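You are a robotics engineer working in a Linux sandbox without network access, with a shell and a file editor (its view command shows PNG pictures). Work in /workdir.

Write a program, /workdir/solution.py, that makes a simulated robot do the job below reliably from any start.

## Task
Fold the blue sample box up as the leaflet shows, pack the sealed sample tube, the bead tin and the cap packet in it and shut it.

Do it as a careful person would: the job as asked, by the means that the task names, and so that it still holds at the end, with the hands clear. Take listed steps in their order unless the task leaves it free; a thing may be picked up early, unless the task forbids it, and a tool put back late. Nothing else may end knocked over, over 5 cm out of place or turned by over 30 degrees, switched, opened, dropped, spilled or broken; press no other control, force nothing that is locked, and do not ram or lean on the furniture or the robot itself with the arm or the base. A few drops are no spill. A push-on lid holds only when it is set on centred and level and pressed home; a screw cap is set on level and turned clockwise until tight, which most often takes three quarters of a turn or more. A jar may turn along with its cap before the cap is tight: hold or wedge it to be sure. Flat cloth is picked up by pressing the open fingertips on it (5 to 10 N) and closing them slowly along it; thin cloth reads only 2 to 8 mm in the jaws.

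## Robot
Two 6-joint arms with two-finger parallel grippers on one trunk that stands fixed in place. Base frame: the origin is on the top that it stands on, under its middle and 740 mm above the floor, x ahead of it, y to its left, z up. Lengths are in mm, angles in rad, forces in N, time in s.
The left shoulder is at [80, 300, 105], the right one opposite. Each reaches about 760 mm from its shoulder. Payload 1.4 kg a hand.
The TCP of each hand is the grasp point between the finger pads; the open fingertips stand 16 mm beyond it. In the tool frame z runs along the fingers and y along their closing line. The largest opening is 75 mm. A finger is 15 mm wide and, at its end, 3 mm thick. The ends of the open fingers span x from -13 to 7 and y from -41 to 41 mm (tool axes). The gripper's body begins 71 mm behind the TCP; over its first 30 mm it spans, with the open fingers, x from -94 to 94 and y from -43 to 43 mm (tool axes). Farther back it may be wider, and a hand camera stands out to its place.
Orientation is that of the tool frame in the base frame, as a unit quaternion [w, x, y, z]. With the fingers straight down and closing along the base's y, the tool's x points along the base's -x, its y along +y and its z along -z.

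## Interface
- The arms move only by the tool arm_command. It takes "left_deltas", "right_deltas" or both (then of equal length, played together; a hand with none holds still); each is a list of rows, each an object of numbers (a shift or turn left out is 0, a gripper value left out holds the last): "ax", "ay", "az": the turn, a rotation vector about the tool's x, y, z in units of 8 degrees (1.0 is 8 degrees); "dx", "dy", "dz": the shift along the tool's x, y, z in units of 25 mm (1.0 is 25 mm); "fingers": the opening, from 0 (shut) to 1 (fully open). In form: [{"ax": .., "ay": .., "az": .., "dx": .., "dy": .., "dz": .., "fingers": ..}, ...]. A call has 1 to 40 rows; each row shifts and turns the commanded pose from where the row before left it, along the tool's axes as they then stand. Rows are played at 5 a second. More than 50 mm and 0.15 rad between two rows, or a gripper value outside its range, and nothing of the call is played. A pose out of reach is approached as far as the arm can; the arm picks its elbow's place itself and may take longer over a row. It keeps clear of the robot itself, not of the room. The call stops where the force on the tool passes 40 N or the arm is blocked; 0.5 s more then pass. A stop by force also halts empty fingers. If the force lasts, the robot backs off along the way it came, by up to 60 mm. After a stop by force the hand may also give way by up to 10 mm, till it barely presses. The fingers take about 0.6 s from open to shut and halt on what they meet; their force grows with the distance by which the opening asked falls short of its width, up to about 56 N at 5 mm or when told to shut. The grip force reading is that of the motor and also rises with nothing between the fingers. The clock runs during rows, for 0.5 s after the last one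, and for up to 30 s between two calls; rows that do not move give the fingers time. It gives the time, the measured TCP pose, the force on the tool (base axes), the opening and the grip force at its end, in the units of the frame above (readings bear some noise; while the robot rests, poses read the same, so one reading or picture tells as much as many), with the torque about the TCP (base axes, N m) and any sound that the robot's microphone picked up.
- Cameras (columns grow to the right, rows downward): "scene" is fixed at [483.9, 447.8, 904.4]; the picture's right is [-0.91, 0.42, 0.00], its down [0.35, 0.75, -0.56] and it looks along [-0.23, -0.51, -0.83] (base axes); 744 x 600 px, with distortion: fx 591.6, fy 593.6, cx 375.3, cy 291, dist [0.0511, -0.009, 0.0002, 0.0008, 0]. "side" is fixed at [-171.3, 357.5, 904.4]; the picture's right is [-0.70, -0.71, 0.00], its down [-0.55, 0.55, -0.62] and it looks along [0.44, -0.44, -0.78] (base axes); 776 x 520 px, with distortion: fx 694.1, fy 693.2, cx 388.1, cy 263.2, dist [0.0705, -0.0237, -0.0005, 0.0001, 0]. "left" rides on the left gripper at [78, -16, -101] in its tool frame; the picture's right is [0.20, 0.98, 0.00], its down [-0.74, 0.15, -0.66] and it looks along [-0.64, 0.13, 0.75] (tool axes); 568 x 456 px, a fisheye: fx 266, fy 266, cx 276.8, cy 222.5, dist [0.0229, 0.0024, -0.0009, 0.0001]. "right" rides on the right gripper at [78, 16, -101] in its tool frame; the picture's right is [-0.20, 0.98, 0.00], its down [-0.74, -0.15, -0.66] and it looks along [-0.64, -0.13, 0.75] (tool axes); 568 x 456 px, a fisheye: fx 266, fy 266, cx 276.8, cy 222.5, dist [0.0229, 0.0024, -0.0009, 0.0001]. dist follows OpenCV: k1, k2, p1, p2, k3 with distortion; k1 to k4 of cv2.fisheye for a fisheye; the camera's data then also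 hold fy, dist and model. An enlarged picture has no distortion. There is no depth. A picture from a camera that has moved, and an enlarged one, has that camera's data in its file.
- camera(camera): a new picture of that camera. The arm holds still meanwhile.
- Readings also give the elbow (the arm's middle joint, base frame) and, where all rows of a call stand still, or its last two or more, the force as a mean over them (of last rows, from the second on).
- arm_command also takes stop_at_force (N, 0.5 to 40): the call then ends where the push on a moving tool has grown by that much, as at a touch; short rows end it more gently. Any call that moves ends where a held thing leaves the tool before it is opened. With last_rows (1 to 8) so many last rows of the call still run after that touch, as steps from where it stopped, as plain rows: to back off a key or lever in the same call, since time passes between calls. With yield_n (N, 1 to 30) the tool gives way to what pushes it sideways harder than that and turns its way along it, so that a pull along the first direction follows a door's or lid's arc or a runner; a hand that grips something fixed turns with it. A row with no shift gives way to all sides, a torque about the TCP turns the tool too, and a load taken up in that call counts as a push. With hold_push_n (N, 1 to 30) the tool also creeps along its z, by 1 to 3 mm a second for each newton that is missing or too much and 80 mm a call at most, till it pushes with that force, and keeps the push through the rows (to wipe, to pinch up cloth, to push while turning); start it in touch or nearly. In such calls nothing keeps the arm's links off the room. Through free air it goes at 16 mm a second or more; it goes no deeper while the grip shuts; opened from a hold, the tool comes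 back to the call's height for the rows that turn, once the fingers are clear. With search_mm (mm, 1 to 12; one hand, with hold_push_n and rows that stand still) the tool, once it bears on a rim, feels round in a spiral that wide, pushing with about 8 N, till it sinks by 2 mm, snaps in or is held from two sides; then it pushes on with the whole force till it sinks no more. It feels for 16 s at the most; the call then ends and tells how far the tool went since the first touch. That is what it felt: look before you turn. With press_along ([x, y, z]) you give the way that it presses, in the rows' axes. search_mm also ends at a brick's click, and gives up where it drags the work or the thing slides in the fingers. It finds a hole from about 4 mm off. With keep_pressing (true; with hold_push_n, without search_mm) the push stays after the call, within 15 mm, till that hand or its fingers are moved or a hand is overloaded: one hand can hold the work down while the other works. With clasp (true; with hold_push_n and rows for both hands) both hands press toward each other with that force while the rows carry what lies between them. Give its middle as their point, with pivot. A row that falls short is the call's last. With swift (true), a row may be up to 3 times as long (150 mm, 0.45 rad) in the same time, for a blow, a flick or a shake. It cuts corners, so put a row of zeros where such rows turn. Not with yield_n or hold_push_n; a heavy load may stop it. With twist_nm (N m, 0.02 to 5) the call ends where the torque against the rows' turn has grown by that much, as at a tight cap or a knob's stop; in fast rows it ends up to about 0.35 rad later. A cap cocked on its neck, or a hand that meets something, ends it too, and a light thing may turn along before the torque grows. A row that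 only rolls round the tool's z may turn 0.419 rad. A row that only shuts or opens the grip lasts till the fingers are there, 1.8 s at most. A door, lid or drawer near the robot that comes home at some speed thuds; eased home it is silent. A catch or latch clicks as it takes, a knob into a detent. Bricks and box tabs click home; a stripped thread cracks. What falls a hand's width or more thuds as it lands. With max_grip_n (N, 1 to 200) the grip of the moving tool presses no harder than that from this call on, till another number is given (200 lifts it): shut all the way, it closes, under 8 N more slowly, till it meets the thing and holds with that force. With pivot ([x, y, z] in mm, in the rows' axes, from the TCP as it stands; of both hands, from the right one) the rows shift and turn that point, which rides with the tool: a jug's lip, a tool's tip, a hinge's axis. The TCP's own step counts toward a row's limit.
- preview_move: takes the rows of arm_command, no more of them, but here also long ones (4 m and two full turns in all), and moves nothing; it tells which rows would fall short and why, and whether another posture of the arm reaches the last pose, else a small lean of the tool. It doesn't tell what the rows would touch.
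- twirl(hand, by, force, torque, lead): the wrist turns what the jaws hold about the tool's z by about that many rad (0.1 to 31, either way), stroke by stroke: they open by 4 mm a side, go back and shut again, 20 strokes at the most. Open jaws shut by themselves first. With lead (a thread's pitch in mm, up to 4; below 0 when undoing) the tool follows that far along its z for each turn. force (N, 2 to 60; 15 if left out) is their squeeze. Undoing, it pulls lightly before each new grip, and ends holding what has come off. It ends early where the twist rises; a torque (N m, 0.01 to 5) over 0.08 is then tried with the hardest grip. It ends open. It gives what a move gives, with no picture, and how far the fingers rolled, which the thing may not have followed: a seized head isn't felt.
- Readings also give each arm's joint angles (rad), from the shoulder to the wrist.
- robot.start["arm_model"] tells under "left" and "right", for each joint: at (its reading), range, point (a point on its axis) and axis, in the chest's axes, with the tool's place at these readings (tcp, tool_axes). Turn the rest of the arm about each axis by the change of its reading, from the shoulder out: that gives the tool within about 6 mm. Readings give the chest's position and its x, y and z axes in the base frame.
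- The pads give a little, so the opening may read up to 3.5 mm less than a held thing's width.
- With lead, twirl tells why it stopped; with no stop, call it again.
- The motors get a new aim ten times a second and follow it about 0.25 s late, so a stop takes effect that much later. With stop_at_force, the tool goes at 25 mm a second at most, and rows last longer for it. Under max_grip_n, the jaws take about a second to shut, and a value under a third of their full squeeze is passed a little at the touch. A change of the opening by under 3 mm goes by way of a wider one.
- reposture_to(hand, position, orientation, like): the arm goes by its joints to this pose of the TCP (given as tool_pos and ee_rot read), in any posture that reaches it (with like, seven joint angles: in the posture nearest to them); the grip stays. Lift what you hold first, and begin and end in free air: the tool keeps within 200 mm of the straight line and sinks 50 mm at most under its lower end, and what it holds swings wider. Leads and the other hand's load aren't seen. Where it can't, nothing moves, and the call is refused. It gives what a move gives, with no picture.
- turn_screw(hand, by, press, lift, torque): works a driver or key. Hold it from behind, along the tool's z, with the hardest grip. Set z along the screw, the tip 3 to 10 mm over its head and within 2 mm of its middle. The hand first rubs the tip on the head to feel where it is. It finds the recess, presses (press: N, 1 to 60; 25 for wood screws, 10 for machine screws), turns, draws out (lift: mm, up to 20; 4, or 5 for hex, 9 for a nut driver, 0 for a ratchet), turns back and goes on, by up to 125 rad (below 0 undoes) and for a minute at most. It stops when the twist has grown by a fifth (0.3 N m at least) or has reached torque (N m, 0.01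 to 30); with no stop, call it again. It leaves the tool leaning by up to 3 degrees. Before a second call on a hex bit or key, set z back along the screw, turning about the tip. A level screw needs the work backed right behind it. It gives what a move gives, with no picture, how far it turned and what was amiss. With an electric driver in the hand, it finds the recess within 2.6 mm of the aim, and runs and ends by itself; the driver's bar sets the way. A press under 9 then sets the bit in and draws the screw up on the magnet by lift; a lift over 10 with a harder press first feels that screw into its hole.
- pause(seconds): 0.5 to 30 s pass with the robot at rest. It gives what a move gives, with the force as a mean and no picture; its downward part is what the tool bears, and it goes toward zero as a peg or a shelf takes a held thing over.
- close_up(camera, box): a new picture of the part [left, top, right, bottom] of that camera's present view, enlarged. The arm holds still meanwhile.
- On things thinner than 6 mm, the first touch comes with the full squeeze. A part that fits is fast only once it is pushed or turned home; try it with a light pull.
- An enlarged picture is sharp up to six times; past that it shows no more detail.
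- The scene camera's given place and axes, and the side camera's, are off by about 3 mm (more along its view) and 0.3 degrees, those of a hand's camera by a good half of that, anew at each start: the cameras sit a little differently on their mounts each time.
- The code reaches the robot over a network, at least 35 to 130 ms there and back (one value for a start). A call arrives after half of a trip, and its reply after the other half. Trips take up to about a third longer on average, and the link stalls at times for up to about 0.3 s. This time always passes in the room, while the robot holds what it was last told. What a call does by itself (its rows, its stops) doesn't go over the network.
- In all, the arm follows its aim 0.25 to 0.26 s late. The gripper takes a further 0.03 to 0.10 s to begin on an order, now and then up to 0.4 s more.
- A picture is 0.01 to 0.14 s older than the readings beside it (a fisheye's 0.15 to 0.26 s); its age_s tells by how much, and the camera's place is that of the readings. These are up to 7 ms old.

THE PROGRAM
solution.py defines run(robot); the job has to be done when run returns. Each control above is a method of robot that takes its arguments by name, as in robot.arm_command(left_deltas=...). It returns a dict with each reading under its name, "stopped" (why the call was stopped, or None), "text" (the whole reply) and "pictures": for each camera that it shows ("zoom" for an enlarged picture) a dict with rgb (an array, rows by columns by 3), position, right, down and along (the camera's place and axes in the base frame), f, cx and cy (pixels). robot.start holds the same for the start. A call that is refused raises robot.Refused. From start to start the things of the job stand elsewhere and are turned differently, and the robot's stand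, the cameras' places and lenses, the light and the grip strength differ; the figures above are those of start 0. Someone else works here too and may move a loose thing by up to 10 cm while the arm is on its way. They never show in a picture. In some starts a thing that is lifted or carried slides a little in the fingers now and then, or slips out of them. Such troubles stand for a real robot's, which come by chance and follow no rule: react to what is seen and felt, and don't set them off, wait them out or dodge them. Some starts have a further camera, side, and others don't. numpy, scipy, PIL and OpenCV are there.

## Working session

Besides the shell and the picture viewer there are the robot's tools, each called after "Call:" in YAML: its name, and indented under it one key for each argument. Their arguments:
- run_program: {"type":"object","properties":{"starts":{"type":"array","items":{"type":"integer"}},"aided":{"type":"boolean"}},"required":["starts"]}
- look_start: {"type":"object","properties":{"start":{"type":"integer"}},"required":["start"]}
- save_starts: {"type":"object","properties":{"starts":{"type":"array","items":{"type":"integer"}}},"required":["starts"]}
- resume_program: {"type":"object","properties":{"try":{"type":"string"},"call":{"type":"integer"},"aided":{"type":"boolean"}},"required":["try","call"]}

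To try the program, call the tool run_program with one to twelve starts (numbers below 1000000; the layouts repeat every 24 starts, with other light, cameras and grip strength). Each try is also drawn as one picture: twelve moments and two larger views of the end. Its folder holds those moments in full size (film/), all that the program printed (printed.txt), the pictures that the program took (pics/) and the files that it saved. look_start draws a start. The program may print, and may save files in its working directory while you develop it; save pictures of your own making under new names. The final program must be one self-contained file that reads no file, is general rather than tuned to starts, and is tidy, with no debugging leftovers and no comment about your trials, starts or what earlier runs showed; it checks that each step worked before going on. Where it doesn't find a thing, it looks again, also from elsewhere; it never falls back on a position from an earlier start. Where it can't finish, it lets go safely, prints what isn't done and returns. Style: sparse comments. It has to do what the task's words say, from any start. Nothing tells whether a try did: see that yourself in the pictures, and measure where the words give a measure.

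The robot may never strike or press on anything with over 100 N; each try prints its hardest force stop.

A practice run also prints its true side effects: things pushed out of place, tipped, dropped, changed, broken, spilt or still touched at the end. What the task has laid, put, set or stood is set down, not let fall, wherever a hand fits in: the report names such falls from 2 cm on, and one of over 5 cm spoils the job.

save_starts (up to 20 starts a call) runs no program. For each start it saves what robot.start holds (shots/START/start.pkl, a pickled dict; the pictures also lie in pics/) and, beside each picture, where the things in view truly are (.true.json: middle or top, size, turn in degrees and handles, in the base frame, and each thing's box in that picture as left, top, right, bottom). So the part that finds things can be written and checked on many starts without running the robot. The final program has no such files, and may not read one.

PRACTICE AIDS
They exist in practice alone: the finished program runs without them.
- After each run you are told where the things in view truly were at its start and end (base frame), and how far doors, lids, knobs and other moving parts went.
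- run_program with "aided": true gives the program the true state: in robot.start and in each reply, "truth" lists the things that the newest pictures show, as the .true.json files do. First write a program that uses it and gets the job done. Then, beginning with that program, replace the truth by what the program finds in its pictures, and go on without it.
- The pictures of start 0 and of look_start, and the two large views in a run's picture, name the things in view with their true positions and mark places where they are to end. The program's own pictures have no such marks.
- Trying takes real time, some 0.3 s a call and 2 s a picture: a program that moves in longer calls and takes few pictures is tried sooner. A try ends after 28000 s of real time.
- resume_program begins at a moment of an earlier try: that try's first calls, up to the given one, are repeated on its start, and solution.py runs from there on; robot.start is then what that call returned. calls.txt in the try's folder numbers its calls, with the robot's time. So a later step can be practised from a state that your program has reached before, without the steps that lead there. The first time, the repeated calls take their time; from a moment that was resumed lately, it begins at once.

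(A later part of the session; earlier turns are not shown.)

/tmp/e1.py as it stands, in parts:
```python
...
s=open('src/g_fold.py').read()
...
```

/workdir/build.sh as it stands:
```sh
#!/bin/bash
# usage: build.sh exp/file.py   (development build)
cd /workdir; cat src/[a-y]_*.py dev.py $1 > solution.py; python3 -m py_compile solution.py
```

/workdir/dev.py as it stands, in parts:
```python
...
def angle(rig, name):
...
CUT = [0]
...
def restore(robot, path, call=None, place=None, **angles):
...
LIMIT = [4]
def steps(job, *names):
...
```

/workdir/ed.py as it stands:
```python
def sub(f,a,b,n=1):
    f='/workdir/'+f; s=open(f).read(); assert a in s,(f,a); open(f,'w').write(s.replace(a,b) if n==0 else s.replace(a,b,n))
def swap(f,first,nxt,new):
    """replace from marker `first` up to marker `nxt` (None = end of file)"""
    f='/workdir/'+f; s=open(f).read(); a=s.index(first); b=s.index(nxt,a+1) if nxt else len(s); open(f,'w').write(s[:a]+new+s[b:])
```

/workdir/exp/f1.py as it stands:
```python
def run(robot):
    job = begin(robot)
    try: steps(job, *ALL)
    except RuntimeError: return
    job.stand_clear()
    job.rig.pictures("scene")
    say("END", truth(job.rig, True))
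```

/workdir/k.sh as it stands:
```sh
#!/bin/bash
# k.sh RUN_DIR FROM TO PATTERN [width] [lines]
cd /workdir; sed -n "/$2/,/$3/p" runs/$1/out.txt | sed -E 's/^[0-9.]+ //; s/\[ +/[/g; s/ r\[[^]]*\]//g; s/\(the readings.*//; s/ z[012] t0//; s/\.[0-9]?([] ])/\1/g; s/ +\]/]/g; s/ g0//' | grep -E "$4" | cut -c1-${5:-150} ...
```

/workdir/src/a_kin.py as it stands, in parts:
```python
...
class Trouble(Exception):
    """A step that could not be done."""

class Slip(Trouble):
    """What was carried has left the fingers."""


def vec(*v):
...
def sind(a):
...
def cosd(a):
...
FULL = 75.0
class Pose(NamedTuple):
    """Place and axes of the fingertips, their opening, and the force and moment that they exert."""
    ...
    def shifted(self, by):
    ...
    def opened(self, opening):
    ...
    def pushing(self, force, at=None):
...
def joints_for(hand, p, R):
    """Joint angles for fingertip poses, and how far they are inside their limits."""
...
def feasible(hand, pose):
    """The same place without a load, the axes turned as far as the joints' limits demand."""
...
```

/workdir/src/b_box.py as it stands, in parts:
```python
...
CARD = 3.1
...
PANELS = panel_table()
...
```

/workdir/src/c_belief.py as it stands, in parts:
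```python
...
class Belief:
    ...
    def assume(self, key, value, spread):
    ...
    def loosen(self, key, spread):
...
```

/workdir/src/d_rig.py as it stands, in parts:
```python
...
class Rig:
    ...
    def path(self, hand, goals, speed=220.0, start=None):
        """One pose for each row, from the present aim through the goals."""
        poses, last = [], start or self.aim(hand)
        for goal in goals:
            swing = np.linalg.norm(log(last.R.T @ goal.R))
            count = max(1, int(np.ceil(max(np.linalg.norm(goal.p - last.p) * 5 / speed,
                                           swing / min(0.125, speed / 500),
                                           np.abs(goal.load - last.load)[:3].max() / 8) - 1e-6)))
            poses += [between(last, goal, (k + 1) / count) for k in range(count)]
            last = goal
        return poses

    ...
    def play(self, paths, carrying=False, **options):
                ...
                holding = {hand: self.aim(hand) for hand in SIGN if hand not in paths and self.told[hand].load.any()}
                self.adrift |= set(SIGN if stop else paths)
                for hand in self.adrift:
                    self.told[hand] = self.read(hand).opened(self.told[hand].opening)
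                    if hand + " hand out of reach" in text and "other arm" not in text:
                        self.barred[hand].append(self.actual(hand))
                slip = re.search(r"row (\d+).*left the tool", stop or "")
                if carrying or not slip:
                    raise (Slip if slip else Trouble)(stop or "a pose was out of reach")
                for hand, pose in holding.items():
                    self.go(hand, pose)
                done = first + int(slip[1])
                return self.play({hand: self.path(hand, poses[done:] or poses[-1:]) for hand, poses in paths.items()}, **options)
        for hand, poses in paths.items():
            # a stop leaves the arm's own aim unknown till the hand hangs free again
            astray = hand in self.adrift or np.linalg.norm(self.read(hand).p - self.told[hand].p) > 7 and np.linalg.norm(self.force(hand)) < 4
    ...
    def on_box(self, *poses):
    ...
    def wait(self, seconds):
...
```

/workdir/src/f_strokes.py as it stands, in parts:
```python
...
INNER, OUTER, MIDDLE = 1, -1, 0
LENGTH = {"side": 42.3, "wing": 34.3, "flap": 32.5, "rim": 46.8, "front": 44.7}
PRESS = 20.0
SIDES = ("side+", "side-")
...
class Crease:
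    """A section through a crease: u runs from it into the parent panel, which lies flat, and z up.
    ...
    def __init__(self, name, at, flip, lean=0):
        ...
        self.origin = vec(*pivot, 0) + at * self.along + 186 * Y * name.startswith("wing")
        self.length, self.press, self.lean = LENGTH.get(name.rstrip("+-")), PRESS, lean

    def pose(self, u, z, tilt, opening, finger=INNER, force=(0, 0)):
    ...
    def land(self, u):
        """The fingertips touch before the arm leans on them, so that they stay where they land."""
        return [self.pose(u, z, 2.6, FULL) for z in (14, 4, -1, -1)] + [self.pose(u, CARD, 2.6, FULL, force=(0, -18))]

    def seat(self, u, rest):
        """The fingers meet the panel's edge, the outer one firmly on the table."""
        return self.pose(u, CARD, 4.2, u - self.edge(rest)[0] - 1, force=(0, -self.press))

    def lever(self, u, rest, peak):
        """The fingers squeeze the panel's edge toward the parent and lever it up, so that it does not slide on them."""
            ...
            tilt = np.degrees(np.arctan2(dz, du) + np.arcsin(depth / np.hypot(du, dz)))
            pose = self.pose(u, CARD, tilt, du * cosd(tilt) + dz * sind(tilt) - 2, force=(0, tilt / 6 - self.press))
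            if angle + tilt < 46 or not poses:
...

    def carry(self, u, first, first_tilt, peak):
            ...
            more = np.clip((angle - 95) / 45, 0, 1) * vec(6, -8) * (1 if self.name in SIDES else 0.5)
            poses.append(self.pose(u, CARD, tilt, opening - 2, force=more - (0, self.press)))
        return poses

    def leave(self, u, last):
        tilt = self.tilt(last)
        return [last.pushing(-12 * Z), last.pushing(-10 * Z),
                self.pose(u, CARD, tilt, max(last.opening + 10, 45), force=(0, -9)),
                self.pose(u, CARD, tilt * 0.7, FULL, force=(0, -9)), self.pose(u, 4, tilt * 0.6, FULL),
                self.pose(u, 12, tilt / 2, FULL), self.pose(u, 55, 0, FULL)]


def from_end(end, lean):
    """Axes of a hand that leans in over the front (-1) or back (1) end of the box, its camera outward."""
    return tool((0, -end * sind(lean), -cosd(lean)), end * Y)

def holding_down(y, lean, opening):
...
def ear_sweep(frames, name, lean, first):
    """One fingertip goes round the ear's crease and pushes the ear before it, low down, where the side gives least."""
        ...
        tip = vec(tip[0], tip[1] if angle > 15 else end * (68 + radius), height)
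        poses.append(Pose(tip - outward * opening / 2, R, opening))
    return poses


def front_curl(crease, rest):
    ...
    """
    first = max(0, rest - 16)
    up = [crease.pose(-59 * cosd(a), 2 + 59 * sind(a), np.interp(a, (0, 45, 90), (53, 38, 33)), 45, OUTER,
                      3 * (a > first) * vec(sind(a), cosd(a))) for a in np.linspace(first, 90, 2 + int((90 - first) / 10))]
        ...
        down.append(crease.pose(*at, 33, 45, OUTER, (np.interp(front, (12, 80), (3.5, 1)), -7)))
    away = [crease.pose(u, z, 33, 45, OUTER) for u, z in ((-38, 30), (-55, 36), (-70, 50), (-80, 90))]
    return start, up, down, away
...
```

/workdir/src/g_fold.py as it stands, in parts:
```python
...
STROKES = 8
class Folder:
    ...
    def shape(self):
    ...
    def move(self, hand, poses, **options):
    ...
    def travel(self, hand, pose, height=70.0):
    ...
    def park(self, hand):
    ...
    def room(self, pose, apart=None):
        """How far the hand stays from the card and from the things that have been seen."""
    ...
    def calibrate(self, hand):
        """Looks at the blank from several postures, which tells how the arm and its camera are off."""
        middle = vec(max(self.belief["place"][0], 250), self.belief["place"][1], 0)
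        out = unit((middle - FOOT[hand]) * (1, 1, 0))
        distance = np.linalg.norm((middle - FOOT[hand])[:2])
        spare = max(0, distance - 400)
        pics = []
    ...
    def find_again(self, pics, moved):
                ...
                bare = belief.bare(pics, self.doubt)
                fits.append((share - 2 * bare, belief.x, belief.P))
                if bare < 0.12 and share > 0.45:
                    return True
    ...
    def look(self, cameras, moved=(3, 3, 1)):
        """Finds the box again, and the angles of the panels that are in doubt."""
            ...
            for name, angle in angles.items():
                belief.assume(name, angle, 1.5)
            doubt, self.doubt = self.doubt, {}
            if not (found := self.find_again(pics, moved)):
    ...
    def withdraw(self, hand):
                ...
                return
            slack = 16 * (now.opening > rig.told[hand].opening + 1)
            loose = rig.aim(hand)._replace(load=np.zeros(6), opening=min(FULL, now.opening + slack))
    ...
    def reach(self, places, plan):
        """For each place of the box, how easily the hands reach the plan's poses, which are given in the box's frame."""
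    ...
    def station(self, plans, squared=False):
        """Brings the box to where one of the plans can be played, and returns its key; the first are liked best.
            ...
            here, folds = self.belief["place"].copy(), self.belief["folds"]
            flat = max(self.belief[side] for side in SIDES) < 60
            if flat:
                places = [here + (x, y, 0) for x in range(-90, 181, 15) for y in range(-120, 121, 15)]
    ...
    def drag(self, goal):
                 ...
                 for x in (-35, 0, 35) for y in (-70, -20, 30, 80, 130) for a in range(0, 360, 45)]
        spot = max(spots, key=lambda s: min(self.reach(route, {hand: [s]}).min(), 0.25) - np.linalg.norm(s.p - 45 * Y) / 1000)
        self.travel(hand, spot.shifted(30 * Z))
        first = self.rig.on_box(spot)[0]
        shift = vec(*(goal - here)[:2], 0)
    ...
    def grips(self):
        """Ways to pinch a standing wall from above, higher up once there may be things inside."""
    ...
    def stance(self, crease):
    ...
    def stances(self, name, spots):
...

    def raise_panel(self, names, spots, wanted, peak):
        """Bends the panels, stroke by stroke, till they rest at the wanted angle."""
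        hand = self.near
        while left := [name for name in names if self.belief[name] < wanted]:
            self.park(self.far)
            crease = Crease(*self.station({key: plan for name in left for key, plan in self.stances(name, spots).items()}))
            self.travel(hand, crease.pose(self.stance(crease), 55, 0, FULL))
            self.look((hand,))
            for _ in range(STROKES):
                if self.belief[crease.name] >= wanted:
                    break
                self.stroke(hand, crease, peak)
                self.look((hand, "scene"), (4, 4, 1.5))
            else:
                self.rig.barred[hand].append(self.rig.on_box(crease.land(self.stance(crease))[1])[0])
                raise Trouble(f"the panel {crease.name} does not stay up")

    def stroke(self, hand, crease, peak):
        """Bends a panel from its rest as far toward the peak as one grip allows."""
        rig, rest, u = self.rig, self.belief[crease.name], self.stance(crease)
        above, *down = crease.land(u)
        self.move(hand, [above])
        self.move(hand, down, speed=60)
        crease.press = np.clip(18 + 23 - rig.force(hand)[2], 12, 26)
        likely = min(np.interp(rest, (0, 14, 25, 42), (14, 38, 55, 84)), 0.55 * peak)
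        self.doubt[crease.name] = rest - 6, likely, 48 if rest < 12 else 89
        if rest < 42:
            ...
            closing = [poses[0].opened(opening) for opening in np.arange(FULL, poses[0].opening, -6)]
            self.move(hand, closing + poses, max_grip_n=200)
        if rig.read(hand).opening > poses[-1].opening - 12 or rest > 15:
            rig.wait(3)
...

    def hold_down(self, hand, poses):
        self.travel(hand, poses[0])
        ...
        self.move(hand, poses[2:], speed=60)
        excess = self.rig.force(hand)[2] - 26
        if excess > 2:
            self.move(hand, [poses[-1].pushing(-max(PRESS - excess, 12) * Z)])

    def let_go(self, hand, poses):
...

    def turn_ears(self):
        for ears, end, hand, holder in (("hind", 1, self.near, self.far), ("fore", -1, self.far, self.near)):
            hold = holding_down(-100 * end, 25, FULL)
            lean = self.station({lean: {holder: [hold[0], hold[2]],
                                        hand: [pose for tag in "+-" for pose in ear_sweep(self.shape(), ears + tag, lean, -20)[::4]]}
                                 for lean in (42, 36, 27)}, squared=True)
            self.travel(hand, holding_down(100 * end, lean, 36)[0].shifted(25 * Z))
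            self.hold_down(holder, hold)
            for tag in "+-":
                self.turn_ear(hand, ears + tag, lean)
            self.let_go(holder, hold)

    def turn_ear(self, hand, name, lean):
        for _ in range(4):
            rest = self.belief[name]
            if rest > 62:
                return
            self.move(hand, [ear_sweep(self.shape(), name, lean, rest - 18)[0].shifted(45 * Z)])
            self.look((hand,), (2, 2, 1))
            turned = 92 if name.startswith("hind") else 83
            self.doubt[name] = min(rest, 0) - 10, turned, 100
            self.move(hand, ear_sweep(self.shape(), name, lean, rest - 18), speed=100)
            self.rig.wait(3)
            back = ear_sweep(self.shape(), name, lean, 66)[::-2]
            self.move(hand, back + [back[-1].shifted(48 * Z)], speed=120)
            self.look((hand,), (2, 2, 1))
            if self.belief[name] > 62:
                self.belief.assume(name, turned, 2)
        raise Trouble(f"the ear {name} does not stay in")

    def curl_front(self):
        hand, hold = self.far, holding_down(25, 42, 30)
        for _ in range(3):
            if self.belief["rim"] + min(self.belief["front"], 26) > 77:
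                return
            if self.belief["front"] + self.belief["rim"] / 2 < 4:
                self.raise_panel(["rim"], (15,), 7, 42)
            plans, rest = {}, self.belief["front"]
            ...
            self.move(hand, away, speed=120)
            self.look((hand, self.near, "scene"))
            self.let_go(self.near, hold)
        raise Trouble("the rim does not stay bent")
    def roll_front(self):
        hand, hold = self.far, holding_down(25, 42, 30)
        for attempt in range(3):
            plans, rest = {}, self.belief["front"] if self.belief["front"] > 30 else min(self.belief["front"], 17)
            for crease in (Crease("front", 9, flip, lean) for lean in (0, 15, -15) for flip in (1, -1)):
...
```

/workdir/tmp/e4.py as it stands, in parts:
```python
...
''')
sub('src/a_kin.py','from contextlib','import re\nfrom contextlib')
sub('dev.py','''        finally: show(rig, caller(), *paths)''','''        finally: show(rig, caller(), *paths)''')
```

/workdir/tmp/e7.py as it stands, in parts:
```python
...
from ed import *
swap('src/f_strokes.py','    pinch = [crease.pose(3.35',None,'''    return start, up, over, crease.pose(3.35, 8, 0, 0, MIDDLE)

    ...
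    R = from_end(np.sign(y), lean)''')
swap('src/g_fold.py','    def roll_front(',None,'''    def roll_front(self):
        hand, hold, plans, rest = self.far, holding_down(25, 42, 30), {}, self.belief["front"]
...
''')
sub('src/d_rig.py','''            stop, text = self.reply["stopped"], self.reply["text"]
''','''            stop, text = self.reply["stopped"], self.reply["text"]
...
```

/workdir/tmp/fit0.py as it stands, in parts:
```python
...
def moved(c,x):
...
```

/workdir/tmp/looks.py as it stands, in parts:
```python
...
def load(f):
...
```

```bash
cd /workdir && cat > tmp/e.py <<'EOF'
import sys; sys.path.insert(0, '/workdir')
from ed import *
sub('src/a_kin.py', '''class Slip(Trouble):''', '''class Bump(Trouble):
    """A move was stopped by the force on the hand."""


class Slip(Trouble):''')
sub('src/d_rig.py', '''                    raise (Slip if slip else Trouble)(stop or "a pose was out of reach")''',
'''                    raise (Slip if slip else Bump if stop else Trouble)(stop or "a pose was out of reach")''')
# high poses give way to the joints' limits
sub('src/d_rig.py', '''        for goal in goals:
            swing =''', '''        for goal in goals:
            if goal.p[2] > 50 and not goal.load.any() and joints_for(hand, goal.p, goal.R)[1] < 0.06:
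                goal = feasible(hand, goal)
            swing =''')
swap('src/f_strokes.py', '    def leave(self, u, last):', 'def from_end', '''    def leave(self, u, last):
        """The fingers open no faster than the arm can follow, or the inner one would drag the box."""
        tilt = self.tilt(last)
        openings = np.linspace(last.opening, FULL, 2 + int((FULL - last.opening) / 7))
        return [self.pose(u, CARD, tilt, opening, force=(0, -10)) for opening in openings] + [
            self.pose(u, CARD, tilt * 0.7, FULL, force=(0, -9)), self.pose(u, 4, tilt * 0.6, FULL),
            self.pose(u, 12, tilt / 2, FULL), self.pose(u, 55, 0, FULL)]


''')
sub('src/f_strokes.py', "        self.length, self.press, self.lean = LENGTH.get(name.rstrip(\"+-\")), PRESS, lean", "        self.length, self.lean = LENGTH.get(name.rstrip(\"+-\")), lean")
sub('src/f_strokes.py', "force=(0, -self.press))\n\n    def lever", "force=(0, 2 - PRESS))\n\n    def lever")
sub('src/f_strokes.py', "force=(0, tilt / 6 - self.press))", "force=(0, tilt / 6 - PRESS))")
sub('src/f_strokes.py', "force=more - (0, self.press)))", "force=more - (0, PRESS - 4)))")
sub('src/f_strokes.py', "force=(0, -18))]", "force=(0, 4 - PRESS))]")
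swap('src/f_strokes.py', '''    first = max(0, rest - 16)
    up = [crease.pose(-59''', '''    away = [crease.pose(u, z, 33, 45, OUTER) for u, z in ((-38''', '''    first, up = max(0, rest - 16), []
    for a in np.linspace(first, 90, 2 + int((90 - first) / 8)):
        radius = np.interp(a, (0, 35), (80, 59))
        up.append(crease.pose(-radius * cosd(a), 3.5 + radius * sind(a), np.interp(a, (0, 45, 90), (53, 38, 33)), 45, OUTER,
                              3 * (a > first) * vec(sind(a), cosd(a))))
    start = [up[0].shifted(-(20 if first < 10 else 40) * crease.u + lift * Z) for lift in (45, 0)]
    up += [crease.pose(u, z, 33, 45, OUTER, force)
           for u, z, force in ((8, 61, (6, -2)), (15, 59, (3, -6)), (19, 54, (0, -9)), (20, 48, (-3, -11)), (20, 48, (-3, -11)))]
    down = []
    for front, rim in ((80, 92), (70, 96), (60, 99), (50, 103), (40, 109), (30, 116), (20, 124), (12, 132)):
        slope = front + rim
        at = 43.2 * vec(-cosd(front), sind(front)) + 21 * vec(-cosd(slope), sind(slope)) + (-sind(slope), 1.5 - cosd(slope))
        down.append(crease.pose(*at, 33, 45, OUTER, (np.interp(front, (12, 55), (3, -5)), np.interp(front, (30, 60), (-7, -10)))))
''')
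# the ear lies between widely opened fingers when they come down
sub('src/f_strokes.py', '''        poses.append(Pose(tip - outward * opening / 2, R, opening))
    return poses
''', '''        poses.append(Pose(tip - outward * opening / 2, R, opening))
    return poses
''')
swap('src/g_fold.py', '    def turn_ear(self, hand, name, lean):', '    def curl_front', '''    def turn_ear(self, hand, name, lean):
        def sweep():
            poses = ear_sweep(self.shape(), name, lean, self.belief[name] - 22)
            return [poses[0].opened(62).shifted(lift * Z) for lift in (48, 0)] + poses

        for _ in range(3):
            if self.belief[name] > 62:
                return
            self.move(hand, sweep()[:1])
            self.belief.loosen(name, 6)
            self.belief.loosen(PANELS[name][0], 4)
            self.look((hand, "scene", "side"), (2, 2, 1))
            turned, poses = 92 if name.startswith("hind") else 83, sweep()
            self.doubt[name] = -40, turned, 100
            self.move(hand, poses, speed=100)
            self.rig.wait(3)
            back = ear_sweep(self.shape(), name, lean, 66)[::-2]
            self.move(hand, back + [back[-1].shifted(48 * Z)], speed=120)
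            self.belief.loosen(PANELS[name][0], 4)
            self.look((hand, "scene"), (2, 2, 1))
            if self.belief[name] > 62:
                self.belief.assume(name, turned, 2)
        raise Trouble(f"the ear {name} does not stay in")

''')
sub('src/g_fold.py', '''            if self.belief[name] > 62:
                return
            self.move(hand, sweep()[:1])''', '''            self.move(hand, sweep()[:1])''')
sub('src/g_fold.py', '''            if self.belief[name] > 62:
                self.belief.assume(name, turned, 2)
''', '''            if self.belief[name] > 62:
                return self.belief.assume(name, turned, 2)
''')
swap('src/g_fold.py', '    def turn_ears(self):', '    def turn_ear(self', '''    def turn_ears(self):
        for ears, end, hand, holder in (("hind", 1, self.near, self.far), ("fore", -1, self.far, self.near)):
            if not (left := [ears + tag for tag in "+-" if self.belief[ears + tag] < 62]):
                continue
            hold = holding_down(-100 * end, 25, FULL)
            lean = self.station({lean: {holder: [hold[0], hold[2]],
                                        hand: [pose for name in left for pose in ear_sweep(self.shape(), name, lean, -30)[::4]]}
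                                 for lean in (42, 36, 27)}, squared=True)
            self.travel(hand, holding_down(100 * end, lean, 36)[0].shifted(25 * Z))
            self.hold_down(holder, hold)
            for name in left:
                self.turn_ear(hand, name, lean)
            self.let_go(holder, hold)

''')
swap('src/g_fold.py', '    def raise_panel(self', '    def stroke(self', '''    def raise_panel(self, names, spots, wanted, peak):
        """Bends the panels, stroke by stroke, till they rest at the wanted angle."""
        hand = self.near
        while left := [name for name in names if self.belief[name] < wanted]:
            self.park(self.far)
            key = self.station({key: plan for name in left for key, plan in self.stances(name, spots).items()})
            crease, here = Crease(*key), self.belief["place"].copy()
            self.travel(hand, crease.pose(self.stance(crease), 55, 0, FULL))
            self.look((hand,))
            for _ in range(STROKES):
                try:
                    self.stroke(hand, crease, peak)
                except Bump:
                    self.withdraw(hand)
                    self.travel(hand, crease.pose(self.stance(crease), 55, 0, FULL))
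                self.look((hand, "scene"), (6, 6, 2))
                plan = self.stances(crease.name, spots)[key]
                if self.belief[crease.name] >= wanted or (
                        np.linalg.norm(self.belief["place"] - here) > 12 and self.reach(self.belief["place"][None], plan)[0] < 0.08):
                    break
            else:
                self.rig.barred[hand] += self.rig.on_box(plan[hand][1])
                raise Trouble(f"the panel {crease.name} does not stay up")

''')
sub('src/g_fold.py', '''        crease.press = np.clip(18 + 23 - rig.force(hand)[2], 12, 26)
''', '')
sub('src/g_fold.py', '''            self.move(hand, closing + poses, max_grip_n=200)
''', '''            if crease.name in SIDES:
                # a side that is bent far over presses its ears outward
                for ear in ("fore", "hind"):
                    self.belief.assume(ear + crease.name[-1], -8, 7)
            self.move(hand, closing + poses, max_grip_n=200)
''')
sub('src/g_fold.py', '''                belief.assume(name, angle, 1.5)
            doubt''', '''                belief.assume(name, angle, 3)
            doubt''')
sub('src/g_fold.py', '''        excess = self.rig.force(hand)[2] - 26
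        if excess > 2:
            self.move(hand, [poses[-1].pushing(-max(PRESS - excess, 12) * Z)])
''', '''        if (excess := self.rig.force(hand)[2] - 26) > 2:
            self.move(hand, [poses[-1].pushing(-max(PRESS - excess, 12) * Z)])
''')
sub('src/g_fold.py', "slack = 16 * (now.opening", "slack = 50 * (now.opening")
sub('src/g_fold.py', '''            flat = max(self.belief[side] for side in SIDES) < 60
''', '''            flat = all(self.reach(here[None], {self.near: [grip, grip.shifted(35 * Z)]})[0] < 0.05 for grip in self.grips())
''')
sub('src/g_fold.py', '''        spot = max(spots, key=lambda s: min(self.reach(route, {hand: [s]}).min(), 0.25) - np.linalg.norm(s.p - 45 * Y) / 1000)
''', '''        spot = max(spots, key=lambda s: min(self.reach(route, {hand: [s]}).min(), 0.25) - np.linalg.norm(s.p - 45 * Y) / 1000
                   + min(self.room(self.rig.on_box(s.shifted(12 * Z))[0]), 10) / 20)
''')
sub('src/g_fold.py', '''        middle = vec(max(self.belief["place"][0], 250), self.belief["place"][1], 0)
''', '''        middle = vec(max(self.belief["place"][0], 250), self.belief["place"][1], 0)
        if hand == self.far:
            middle[1] = np.clip(middle[1], -150, 150)
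''')
EOF
python3 tmp/e.py
cat > exp/c2.py <<'EOF'
def run(robot):
    job = restore(robot, "073_start16/turn_ears")
    LIMIT[0] = 2
    job.raise_panel(["rim"], (15,), 7, 42)
    CUT[0] = 2
    steps(job, "curl_front")
EOF
./build.sh exp/c2.py
```

```text
(no output)
```

Call:
resume_program:
  try: "073_start16"
  call: 206
  aided: true

```text
start 16: the program ran to its end; ended at 456 s after 45 calls; force stops 2, the hardest at 44 N; side effects: none; picture: runs/074_start16/film.png
truly, at the start (base frame, mm): blue sample box middle [168.0, -97.0, 2.0], turned -178.0 degrees; sealed sample tube middle [272.0, 406.0, 21.0], turned 23.0 degrees; blue sample box inside top [168.0, -98.0, 3.0], turned -178.0 degrees; bead tin middle [270.0, 301.0, 18.0], turned 23.0 degrees; cap packet middle [348.0, 334.0, 18.0], turned 27.0 degrees; sample board middle [292.0, 359.0, 7.0], turned 23.0 degrees; blue sample box left lid wing middle [268.0, -272.0, 2.0], turned to 0.0 degrees (shut 90.0, open 0.0); blue sample box left back ear middle [274.0, -183.0, 2.0], turned to 0.0 degrees (shut 90.0, open 0.0); blue sample box lid middle [175.0, -273.0, 2.0], turned to 0.0 degrees (shut 90.0, open 0.0); blue sample box lid flap middle [178.0, -354.0, 2.0], turned to 0.0 degrees (shut 90.0, open 0.0); blue sample box left side middle [271.0, -92.0, 2.0], turned to 0.0 degrees (shut 90.0, open 0.0); blue sample box back wall middle [172.0, -187.0, 2.0], turned to -0.0 degrees (shut 90.0, open 0.0); green wiping cloth middle [242.0, -518.0, 19.0], its own corners [[267.0, -587.0, 1.0], [330.0, -507.0, 19.0], [292.0, -480.0, 19.0], [179.0, -600.0, 1.0]], 28% lying open; blue sample box right lid wing middle [82.0, -279.0, 2.0], turned to 0.0 degrees (shut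 90.0, open 0.0); blue sample box left front ear middle [267.0, 0.0, 2.0], turned to -0.0 degrees (shut 90.0, open 0.0); blue sample box inner wall middle [162.0, 43.0, 2.0], turned to 0.0 degrees (shut 90.0, open 0.0)
truly, at the end (base frame, mm): blue sample box middle [298.0, -136.0, 2.0], turned -173.0 degrees; sealed sample tube middle [272.0, 406.0, 21.0], turned 23.0 degrees; blue sample box inside top [299.0, -138.0, 3.0], turned -173.0 degrees; bead tin middle [270.0, 301.0, 18.0], turned 23.0 degrees; cap packet middle [348.0, 334.0, 18.0], turned 27.0 degrees; blue sample box back wall middle [310.0, -226.0, 2.0], turned to 0.0 degrees (shut 90.0, open 0.0); blue sample box left back ear middle [377.0, -193.0, 32.0], turned to 87.3 degrees (shut 90.0, open 0.0); blue sample box inner wall middle [285.0, -27.0, 41.0], turned to 4.3 degrees (shut 90.0, open 0.0); blue sample box right back ear middle [236.0, -209.0, 32.0], turned to 91.2 degrees (shut 90.0, open 0.0); blue sample box wall top middle [285.0, -26.0, 17.0], turned to 72.6 degrees (shut 90.0, open 0.0); blue sample box front wall middle [287.0, -47.0, 7.0], turned to 15.8 degrees (shut 90.0, open 0.0); blue sample box lid middle [320.0, -311.0, 2.0], turned to 0.0 degrees (shut 90.0, open 0.0); blue sample box right front ear middle [221.0, -77.0, 34.0], turned to 84.2 degrees (shut 90.0, open 0.0); blue sample box left side middle [390.0, -124.0, 21.0], turned to 61.1 degrees (shut 90.0, open 0.0); blue sample box right side middle [207.0, -147.0, 20.0], turned to 59.2 degrees (shut 90.0, open 0.0); blue sample box left front ear middle [358.0, -59.0, 33.0], turned to 83.7 degrees (shut 90.0, open 0.0)
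truly, parts that move: blue sample box left lid wing turns from 90 (shut) to 0 (open) degrees: 0 at the start, 0 to 0.2 on the way, 0.2 at the end; blue sample box left back ear turns from 90 (shut) to 0 (open) degrees: 0 at the start, -27.9 to 153 on the way, 87.3 at the end; blue sample box lid turns from 90 (shut) to 0 (open) degrees: 0 at the start, -0.2 to 1.1 on the way, 0 at the end; blue sample box lid flap turns from 90 (shut) to 0 (open) degrees: 0 at the start, 0 to 0 on the way, 0 at the end; blue sample box left side turns from 90 (shut) to 0 (open) degrees: 0 at the start, 0 to 146.7 on the way, 61.1 at the end; blue sample box back wall turns from 90 (shut) to 0 (open) degrees: -0 at the start, -1.4 to 0.3 on the way, 0 at the end; blue sample box right lid wing turns from 90 (shut) to 0 (open) degrees: 0 at the start, 0 to 0.4 on the way, 0.3 at the end; blue sample box left front ear turns from 90 (shut) to 0 (open) degrees: -0 at the start, -27.9 to 145.6 on the way, 83.7 at the end
```

```bash
cd /workdir && ./k.sh 074_start16 "station" "SAVED" "curl_front|scan|stroke.*rim|TROUB|wait" 150 50
```

```text
#214 stroke:1504 |r [17 -122 8] d[2 -3 -7] F[0 -3 22] o59 g8 inner=16 rim=25  
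#215 wait  
#216 stroke:1518 |r [15 -129 55] d[0 -1 0] F[1 1 -2] o74 box 299 -137 -173 inner=2 rim=9  
   scan rim -6..48 -> 11 true 9
===== curl_front
#223 curl_front:1583 |l [10 -157 67] d[1 -1 0] F[0 0 1] o44  
#225 curl_front:1586 |l [10 -156 52] d[1 -0 0] F[0 0 0] o44  
#226 curl_front:1586 |l [10 -155 21] d[1 0 0] F[0 -2 3] o44  
#227 curl_front:1587 |l [11 -142 22] d[2 -0 0] F[0 -1 1] o44  
#228 curl_front:1587 |l [10 -136 22] d[1 -1 0] F[1 -1 1] o44  
#229 curl_front:1588 |l [10 -121 43] d[1 0 4] F[2 -3 0] o44 g1 inner=9 rim=18 front=10  
#230 curl_front:1588 |l [11 -109 51] d[2 -3 1] F[1 -4 -1] o44 g2 front=21  
#231 curl_front:1588 |l [11 -95 60] d[2 -2 1] F[1 -5 0] o44 g2 front=38  
#232 curl_front:1588 |l [11 -79 72] d[2 0 4] F[1 -5 -1] o44 g1 inner=7 rim=16 front=58  
#233 curl_front:1588 |l [11 -63 78] d[2 2 4] F[1 -3 0] o44 g1 front=74 fore-=82  
#234 curl_front:1588 |l [11 -47 78] d[2 2 3] F[1 -3 0] o44 g1 front=88 fore+=92 fore-=91  
#235 curl_front:1588 |l [11 -33 73] d[2 1 1] F[-1 -2 7] o44 inner=10 rim=23 front=100 fore+=115 fore-=123  
#236 curl_front:1588 |l [9 -28 62] d[0 1 1] F[0 1 18] o43 rim=48 front=106 fore+=145 side-=66 fore-=144 side+=67  
#237 curl_front:1588 |l [9 -28 61] d[0 2 1] F[1 -1 19] o43 fore-=146 side+=65  
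#238 curl_front:1589 |l [9 -38 62] d[0 6 1] F[1 4 16] o43 rim=70 front=93 fore+=140 side-=63 fore-=141 side+=61  
#239 curl_front:1589 |l [11 -63 52] d[2 -4 -4] F[-1 -2 9] o44 rim=113 front=50 fore+=126 fore-=127 side-=61 side+=59  
#240 curl_front:1589 |l [12 -89 32] d[3 -18 -16] F[-1 -2 4] o44 inner=8 rim=101 front=-0 fore+=84 fore-=84  
#241 curl_front:1589 |l [12 -82 28] d[3 -6 -7] F[0 -3 5] o44 rim=128  
#242 wait  
#243 curl_front:1591 |l [10 -104 49] d[1 0 1] F[0 1 -1] o44 inner=4 rim=73 front=16  
#244 curl_front:1591 |l [10 -126 81] d[2 -1 -0] F[1 0 -1] o44  
#245 curl_front:1591 |l [9 -131 101] d[0 -1 -0] F[1 0 -2] o44  
   scan front 0..60 -> 15 true 16 rim 0..94 -> 79 true 73
SAVED curl_front call 251 box 298 -136 -173 hind-=87 inner=4 hind+=91 rim=73 front=16 fore+=84 side-=61 side+=59 fore-=84 
```

```bash
cd /workdir && cat > tmp/e.py <<'EOF'
import sys; sys.path.insert(0, '/workdir')
from ed import *
sub('src/g_fold.py', '''        likely = min(np.interp(rest, (0, 14, 25, 42), (14, 38, 55, 84)), 0.55 * peak)
''', '''        likely = max(min(np.interp(rest, (0, 14, 25, 42), (14, 38, 55, 83)), 0.55 * peak), min(rest + 8, 87))
''')
sub('src/g_fold.py', '''            if crease.name in SIDES:
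''', '''            if crease.name in SIDES and peak > 120:
''')
sub('src/g_fold.py', '''    def hold_down(self, hand, poses):''', '''    def right_sides(self):
        """Sides that have sagged would hold the ears' tips above the rim."""
        if self.belief["front"] < 30:
            self.raise_panel(SIDES, (20, 10), 73, 95)

    def hold_down(self, hand, poses):''')
sub('src/g_fold.py', '''                return
            if self.belief["front"] + self.belief["rim"] / 2 < 4:''', '''                return
            self.right_sides()
            if self.belief["front"] + self.belief["rim"] / 2 < 4:''')
sub('src/g_fold.py', '''        for attempt in range(3):
            plans, rest = {}, self''', '''        for _ in range(3):
            self.right_sides()
            plans, rest = {}, self''')
sub('src/g_fold.py', '''            self.look((hand, self.near, "scene"))
''', '''            for name in (*SIDES, "fore+", "fore-"):
                self.belief.loosen(name, 5)
            self.look((hand, self.near, "scene"))
''')
sub('src/g_fold.py', '''                fits.append((share - 2 * bare, belief.x, belief.P))
''', '''                leap = np.linalg.norm((belief.x - x)[belief.at["place"]]) / moved[0]
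                fits.append((share - 2 * bare - min(leap / 50, 0.12), belief.x, belief.P))
''')
EOF
python3 tmp/e.py; ./build.sh exp/f1.py
cat > s.sh <<'EOF'
#!/bin/bash
# summary of a batch: s.sh RUN [width]
cd /workdir
for d in runs/$1_*; do echo "## $d"; grep -E "TROUBLE|SAVED|END|stopped in|out of reach," $d/out.txt | grep -vE "TROUBLE.*(stopped in|out of reach)" | sed -E 's/^[0-9.]+ //; s/ [dr]\[[^]]*\]//g; s/\.[0-9]?([] ])/\1/g; s/\[ +/[/g; s/ z[012] t0//; s/ g0//g; s/^SAVED ([a-z_]+) call ([0-9]+).*/\1:\2/; s/\[.stopped in (row [0-9]+).*limit at ([0-9]+) N.*/STOP \1 \2N/; s/..[a-z]+ hand out of reach, approached as far as the arm can: row [0-9]+ \(/ REACH /; s/ F\[[^]]*\]//; s/ box -?[0-9]+ -?[0-9]+ -?[0-9]+//' | cut -c1-${2:-130} | awk '/^[a-z_]+:[0-9]+$/{printf "%s ",$0; n=1; next}{if(n)print ""; n=0; print}END{if(n)print ""}'; grep -A40 Traceback $d/printed.txt | tail -3 | cut -c1-200; done; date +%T
EOF
```

```text
(no output)
```

Call:
run_program:
  starts: [27,28,32,33,38,40,44,26,39,47]
  aided: true

```text
start 27: the program ran to its end; ended at 948 s after 498 calls; force stops 2, the hardest at 40 N; side effects: none; picture: runs/075_start27/film.png
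truly, at the start (base frame, mm): blue sample box middle [65.0, 150.0, 2.0], turned -93.0 degrees; sealed sample tube middle [206.0, -123.0, 21.0], turned -94.0 degrees; blue sample box inside top [66.0, 150.0, 3.0], turned -93.0 degrees; bead tin middle [115.0, -75.0, 18.0], turned -94.0 degrees; cap packet middle [109.0, -158.0, 18.0], turned -90.0 degrees; box leaflet middle [510.0, 190.0, 133.0], turned -103.0 degrees; blue sample box left lid wing middle [249.0, 232.0, 2.0], turned to 0.0 degrees (shut 90.0, open 0.0); blue sample box lid flap middle [321.0, 135.0, 2.0], turned to 0.0 degrees (shut 90.0, open 0.0); blue sample box lid middle [241.0, 140.0, 2.0], turned to 0.0 degrees (shut 90.0, open 0.0); blue sample box left back ear middle [161.0, 248.0, 2.0], turned to 0.0 degrees (shut 90.0, open 0.0); short black tube middle [421.0, -580.0, 63.0], turned -90.0 degrees; short black tube middle [363.0, -580.0, 63.0], turned -90.0 degrees; short black tube middle [305.0, -580.0, 63.0], turned -90.0 degrees; blue sample box back wall middle [155.0, 145.0, 2.0], turned to -0.0 degrees (shut 90.0, open 0.0); blue sample box right lid wing middle [238.0, 47.0, 2.0], turned to 0.0 degrees (shut 90.0, open 0.0); sample board middle [157.0, -119.0, 7.0], turned -94.0 degrees
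truly, at the end (base frame, mm): blue sample box middle [300.0, 106.0, 2.0], turned -1.0 degrees; sealed sample tube middle [297.0, 133.0, 16.0], turned -1.0 degrees; blue sample box inside top [300.0, 108.0, 3.0], turned -1.0 degrees; bead tin middle [263.0, 96.0, 13.0], turned 145.0 degrees; cap packet middle [109.0, -158.0, 18.0], turned -90.0 degrees; sample board middle [157.0, -119.0, 7.0], turned -94.0 degrees; blue sample box lid flap middle [302.0, 253.0, 161.0], turned to 54.1 degrees (shut 90.0, open 0.0); blue sample box lid middle [302.0, 234.0, 88.0], turned to 23.7 degrees (shut 90.0, open 0.0); blue sample box left lid wing middle [221.0, 222.0, 97.0], turned to 77.2 degrees (shut 90.0, open 0.0); blue sample box right lid wing middle [380.0, 220.0, 97.0], turned to 87.6 degrees (shut 90.0, open 0.0); blue sample box left front ear middle [245.0, 41.0, 23.0], turned to 89.5 degrees (shut 90.0, open 0.0); yellow wiping cloth middle [292.0, 614.0, 16.0], its own corners [[202.0, 596.0, 12.0], [237.0, 522.0, 1.0], [335.0, 532.0, 2.0], [319.0, 714.0, 1.0]], 36% lying open; blue sample box wall top middle [300.0, 40.0, 44.0], turned to 93.9 degrees (shut 90.0, open 0.0); blue sample box front wall middle [299.0, 37.0, 23.0], turned to 89.3 degrees (shut 90.0, open 0.0); blue sample box inner wall middle [300.0, 44.0, 23.0], turned to 85.1 degrees (shut 90.0, open 0.0); blue sample box back wall middle [302.0, 191.0, 16.0], turned to 41.3 degrees (shut 90.0, open 0.0)
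truly, parts that move: blue sample box left lid wing turns from 90 (shut) to 0 (open) degrees: 0 at the start, 0 to 135.7 on the way, 77.2 at the end; blue sample box lid flap turns from 90 (shut) to 0 (open) degrees: 0 at the start, 0 to 97.1 on the way, 54.1 at the end; blue sample box lid turns from 90 (shut) to 0 (open) degrees: 0 at the start, -0.3 to 23.8 on the way, 23.7 at the end; blue sample box left back ear turns from 90 (shut) to 0 (open) degrees: 0 at the start, -14 to 155.7 on the way, 89 at the end; blue sample box back wall turns from 90 (shut) to 0 (open) degrees: -0 at the start, -0.2 to 87.9 on the way, 41.3 at the end; blue sample box right lid wing turns from 90 (shut) to 0 (open) degrees: 0 at the start, 0 to 152.9 on the way, 87.6 at the end; blue sample box right back ear turns from 90 (shut) to 0 (open) degrees: 0 at the start, -25.9 to 155.7 on the way, 89 at the end; blue sample box right side turns from 90 (shut) to 0 (open) degrees: 0 at the start, 0 to 147.6 on the way, 90.1 at the end

start 28: the program ran to its end; ended at 960 s after 482 calls; force stops 3, the hardest at 40 N; side effects: none; picture: runs/075_start28/film.png
truly, at the start (base frame, mm): blue sample box middle [73.0, 145.0, 2.0], turned -89.0 degrees; sealed sample tube middle [211.0, -125.0, 21.0], turned -1.0 degrees; blue sample box inside top [74.0, 145.0, 3.0], turned -89.0 degrees; bead tin middle [168.0, -219.0, 18.0], turned -1.0 degrees; cap packet middle [252.0, -220.0, 18.0], turned 3.0 degrees; blue sample box left lid wing middle [250.0, 241.0, 2.0], turned to 0.0 degrees (shut 90.0, open 0.0); blue sample box lid flap middle [330.0, 150.0, 2.0], turned to 0.0 degrees (shut 90.0, open 0.0); blue sample box lid middle [249.0, 148.0,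 2.0], turned to -0.0 degrees (shut 90.0, open 0.0); sample board middle [211.0, -175.0, 7.0], turned -1.0 degrees; box leaflet middle [535.0, 71.0, 133.0], turned -98.0 degrees; blue sample box left back ear middle [161.0, 249.0, 2.0], turned to 0.0 degrees (shut 90.0, open 0.0); yellow wiping cloth middle [342.0, 564.0, 16.0], its own corners [[252.0, 546.0, 12.0], [287.0, 472.0, 1.0], [385.0, 482.0, 2.0], [369.0, 664.0, 1.0]], 36% lying open; blue sample box back wall middle [164.0, 147.0, 2.0], turned to -0.0 degrees (shut 90.0, open 0.0); blue sample box right lid wing middle [254.0, 55.0, 2.0], turned to 0.0 degrees (shut 90.0, open 0.0); short black tube middle [413.0, -630.0, 63.0], turned -90.0 degrees; short black tube middle [355.0, -630.0, 63.0], turned -90.0 degrees
truly, at the end (base frame, mm): blue sample box middle [328.0, 108.0, 2.0], turned 4.0 degrees; sealed sample tube middle [319.0, 136.0, 16.0], turned 3.0 degrees; blue sample box inside top [328.0, 110.0, 3.0], turned 4.0 degrees; bead tin middle [168.0, -219.0, 18.0], turned -1.0 degrees; cap packet middle [252.0, -220.0, 18.0], turned 3.0 degrees; sample board middle [211.0, -175.0, 7.0], turned -1.0 degrees; blue sample box lid flap middle [318.0, 271.0, 151.0], turned to 58.5 degrees (shut 90.0, open 0.0); blue sample box lid middle [319.0, 246.0, 81.0], turned to 23.6 degrees (shut 90.0, open 0.0); yellow wiping cloth middle [342.0, 564.0, 16.0], its own corners [[252.0, 546.0, 12.0], [287.0, 472.0, 1.0], [385.0, 482.0, 2.0], [369.0, 664.0, 1.0]], 36% lying open; blue sample box left lid wing middle [242.0, 228.0, 92.0], turned to 87.0 degrees (shut 90.0, open 0.0); blue sample box right lid wing middle [397.0, 239.0, 92.0], turned to 88.2 degrees (shut 90.0, open 0.0); blue sample box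 back wall middle [323.0, 195.0, 14.0], turned to 35.0 degrees (shut 90.0, open 0.0); green wiping cloth middle [108.0, 568.0, 19.0], its own corners [[83.0, 637.0, 1.0], [20.0, 557.0, 19.0], [58.0, 530.0, 19.0], [171.0, 650.0, 1.0]], 28% lying open; blue sample box left back ear middle [266.0, 170.0, 23.0], turned to 90.8 degrees (shut 90.0, open 0.0); blue sample box right back ear middle [381.0, 177.0, 23.0], turned to 90.7 degrees (shut 90.0, open 0.0); blue sample box front wall middle [333.0, 39.0, 23.0], turned to 89.3 degrees (shut 90.0, open 0.0)
truly, parts that move: blue sample box left lid wing turns from 90 (shut) to 0 (open) degrees: 0 at the start, 0 to 151.6 on the way, 87 at the end; blue sample box lid flap turns from 90 (shut) to 0 (open) degrees: 0 at the start, 0 to 102 on the way, 58.5 at the end; blue sample box lid turns from 90 (shut) to 0 (open) degrees: -0 at the start, -0.2 to 24.1 on the way, 23.6 at the end; blue sample box left back ear turns from 90 (shut) to 0 (open) degrees: 0 at the start, -15.3 to 160.2 on the way, 90.8 at the end; blue sample box back wall turns from 90 (shut) to 0 (open) degrees: -0 at the start, -0.3 to 75 on the way, 35 at the end; blue sample box right lid wing turns from 90 (shut) to 0 (open) degrees: 0 at the start, 0 to 153.9 on the way, 88.2 at the end; blue sample box right back ear turns from 90 (shut) to 0 (open) degrees: 0 at the start, -21.8 to 159.8 on the way, 90.7 at the end; blue sample box right side turns from 90 (shut) to 0 (open) degrees: 0 at the start, 0 to 146.1 on the way, 88.7 at the end

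start 32: the program ran to its end; ended at 931 s after 469 calls; force stops 1, the hardest at 54 N; side effects: sample box front is still touched; sample box back is still touched; sample box lid is still touched; picture: runs/075_start32/film.png
truly, at the start (base frame, mm): blue sample box middle [228.0, -235.0, 2.0], turned 122.0 degrees; sealed sample tube middle [235.0, 33.0, 21.0], turned -150.0 degrees; blue sample box inside top [226.0, -236.0, 3.0], turned 122.0 degrees; bead tin middle [225.0, 135.0, 18.0], turned -150.0 degrees; cap packet middle [152.0, 94.0, 18.0], turned -146.0 degrees; blue sample box left front ear middle [361.0, -273.0, 2.0], turned to -0.0 degrees (shut 90.0, open 0.0); blue sample box left side middle [283.0, -322.0, 2.0], turned to 0.0 degrees (shut 90.0, open 0.0); blue sample box wall top middle [326.0, -173.0, 2.0], turned to -0.0 degrees (shut 90.0, open 0.0); blue sample box front wall middle [304.0, -187.0, 2.0], turned to -0.0 degrees (shut 90.0, open 0.0); blue sample box inner wall middle [346.0, -160.0, 2.0], turned to -0.0 degrees (shut 90.0, open 0.0); blue sample box left back ear middle [206.0, -370.0, 2.0], turned to 0.0 degrees (shut 90.0, open 0.0); blue sample box back wall middle [151.0, -283.0, 2.0], turned to -0.0 degrees (shut 90.0, open 0.0); blue sample box right front ear middle [251.0, -98.0, 2.0], turned to -0.0 degrees (shut 90.0, open 0.0); blue sample box right side middle [173.0, -148.0, 2.0], turned to 0.0 degrees (shut 90.0, open 0.0); sample board middle [211.0, 76.0, 7.0], turned -150.0 degrees; blue sample box left lid wing middle [126.0, -409.0, 2.0], turned to 0.0 degrees (shut 90.0, open 0.0)
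truly, at the end (base frame, mm): blue sample box middle [332.0, -170.0, 2.0], turned 162.0 degrees; sealed sample tube middle [320.0, -198.0, 16.0], turned 162.0 degrees; bead tin middle [370.0, -159.0, 13.0], turned 162.0 degrees; cap packet middle [308.0, -137.0, 13.0], turned -107.0 degrees; blue sample box wall top middle [352.0, -108.0, 45.0], turned to 80.8 degrees (shut 90.0, open 0.0); blue sample box front wall middle [353.0, -104.0, 23.0], turned to 90.6 degrees (shut 90.0, open 0.0); blue sample box inner wall middle [351.0, -111.0, 24.0], turned to 98.1 degrees (shut 90.0, open 0.0); blue sample box lid middle [318.0, -213.0, 91.0], turned to 61.7 degrees (shut 90.0, open 0.0); blue sample box back wall middle [308.0, -244.0, 22.0], turned to 67.4 degrees (shut 90.0, open 0.0); blue sample box right front ear middle [300.0, -91.0, 23.0], turned to 90.1 degrees (shut 90.0, open 0.0); blue sample box right back ear middle [258.0, -210.0, 23.0], turned to 100.8 degrees (shut 90.0, open 0.0); blue sample box left back ear middle [367.0, -248.0, 23.0], turned to 95.8 degrees (shut 90.0, open 0.0); blue sample box right lid wing middle [248.0, -175.0, 83.0], turned to 84.6 degrees (shut 90.0, open 0.0); blue sample box left lid wing middle [396.0, -223.0, 83.0], turned to 90.9 degrees (shut 90.0, open 0.0); blue sample box lid flap middle [335.0, -161.0, 131.0], turned to 85.1 degrees (shut 90.0, open 0.0); blue sample box right side middle [254.0, -145.0, 23.0], turned to 89.6 degrees (shut 90.0, open 0.0)
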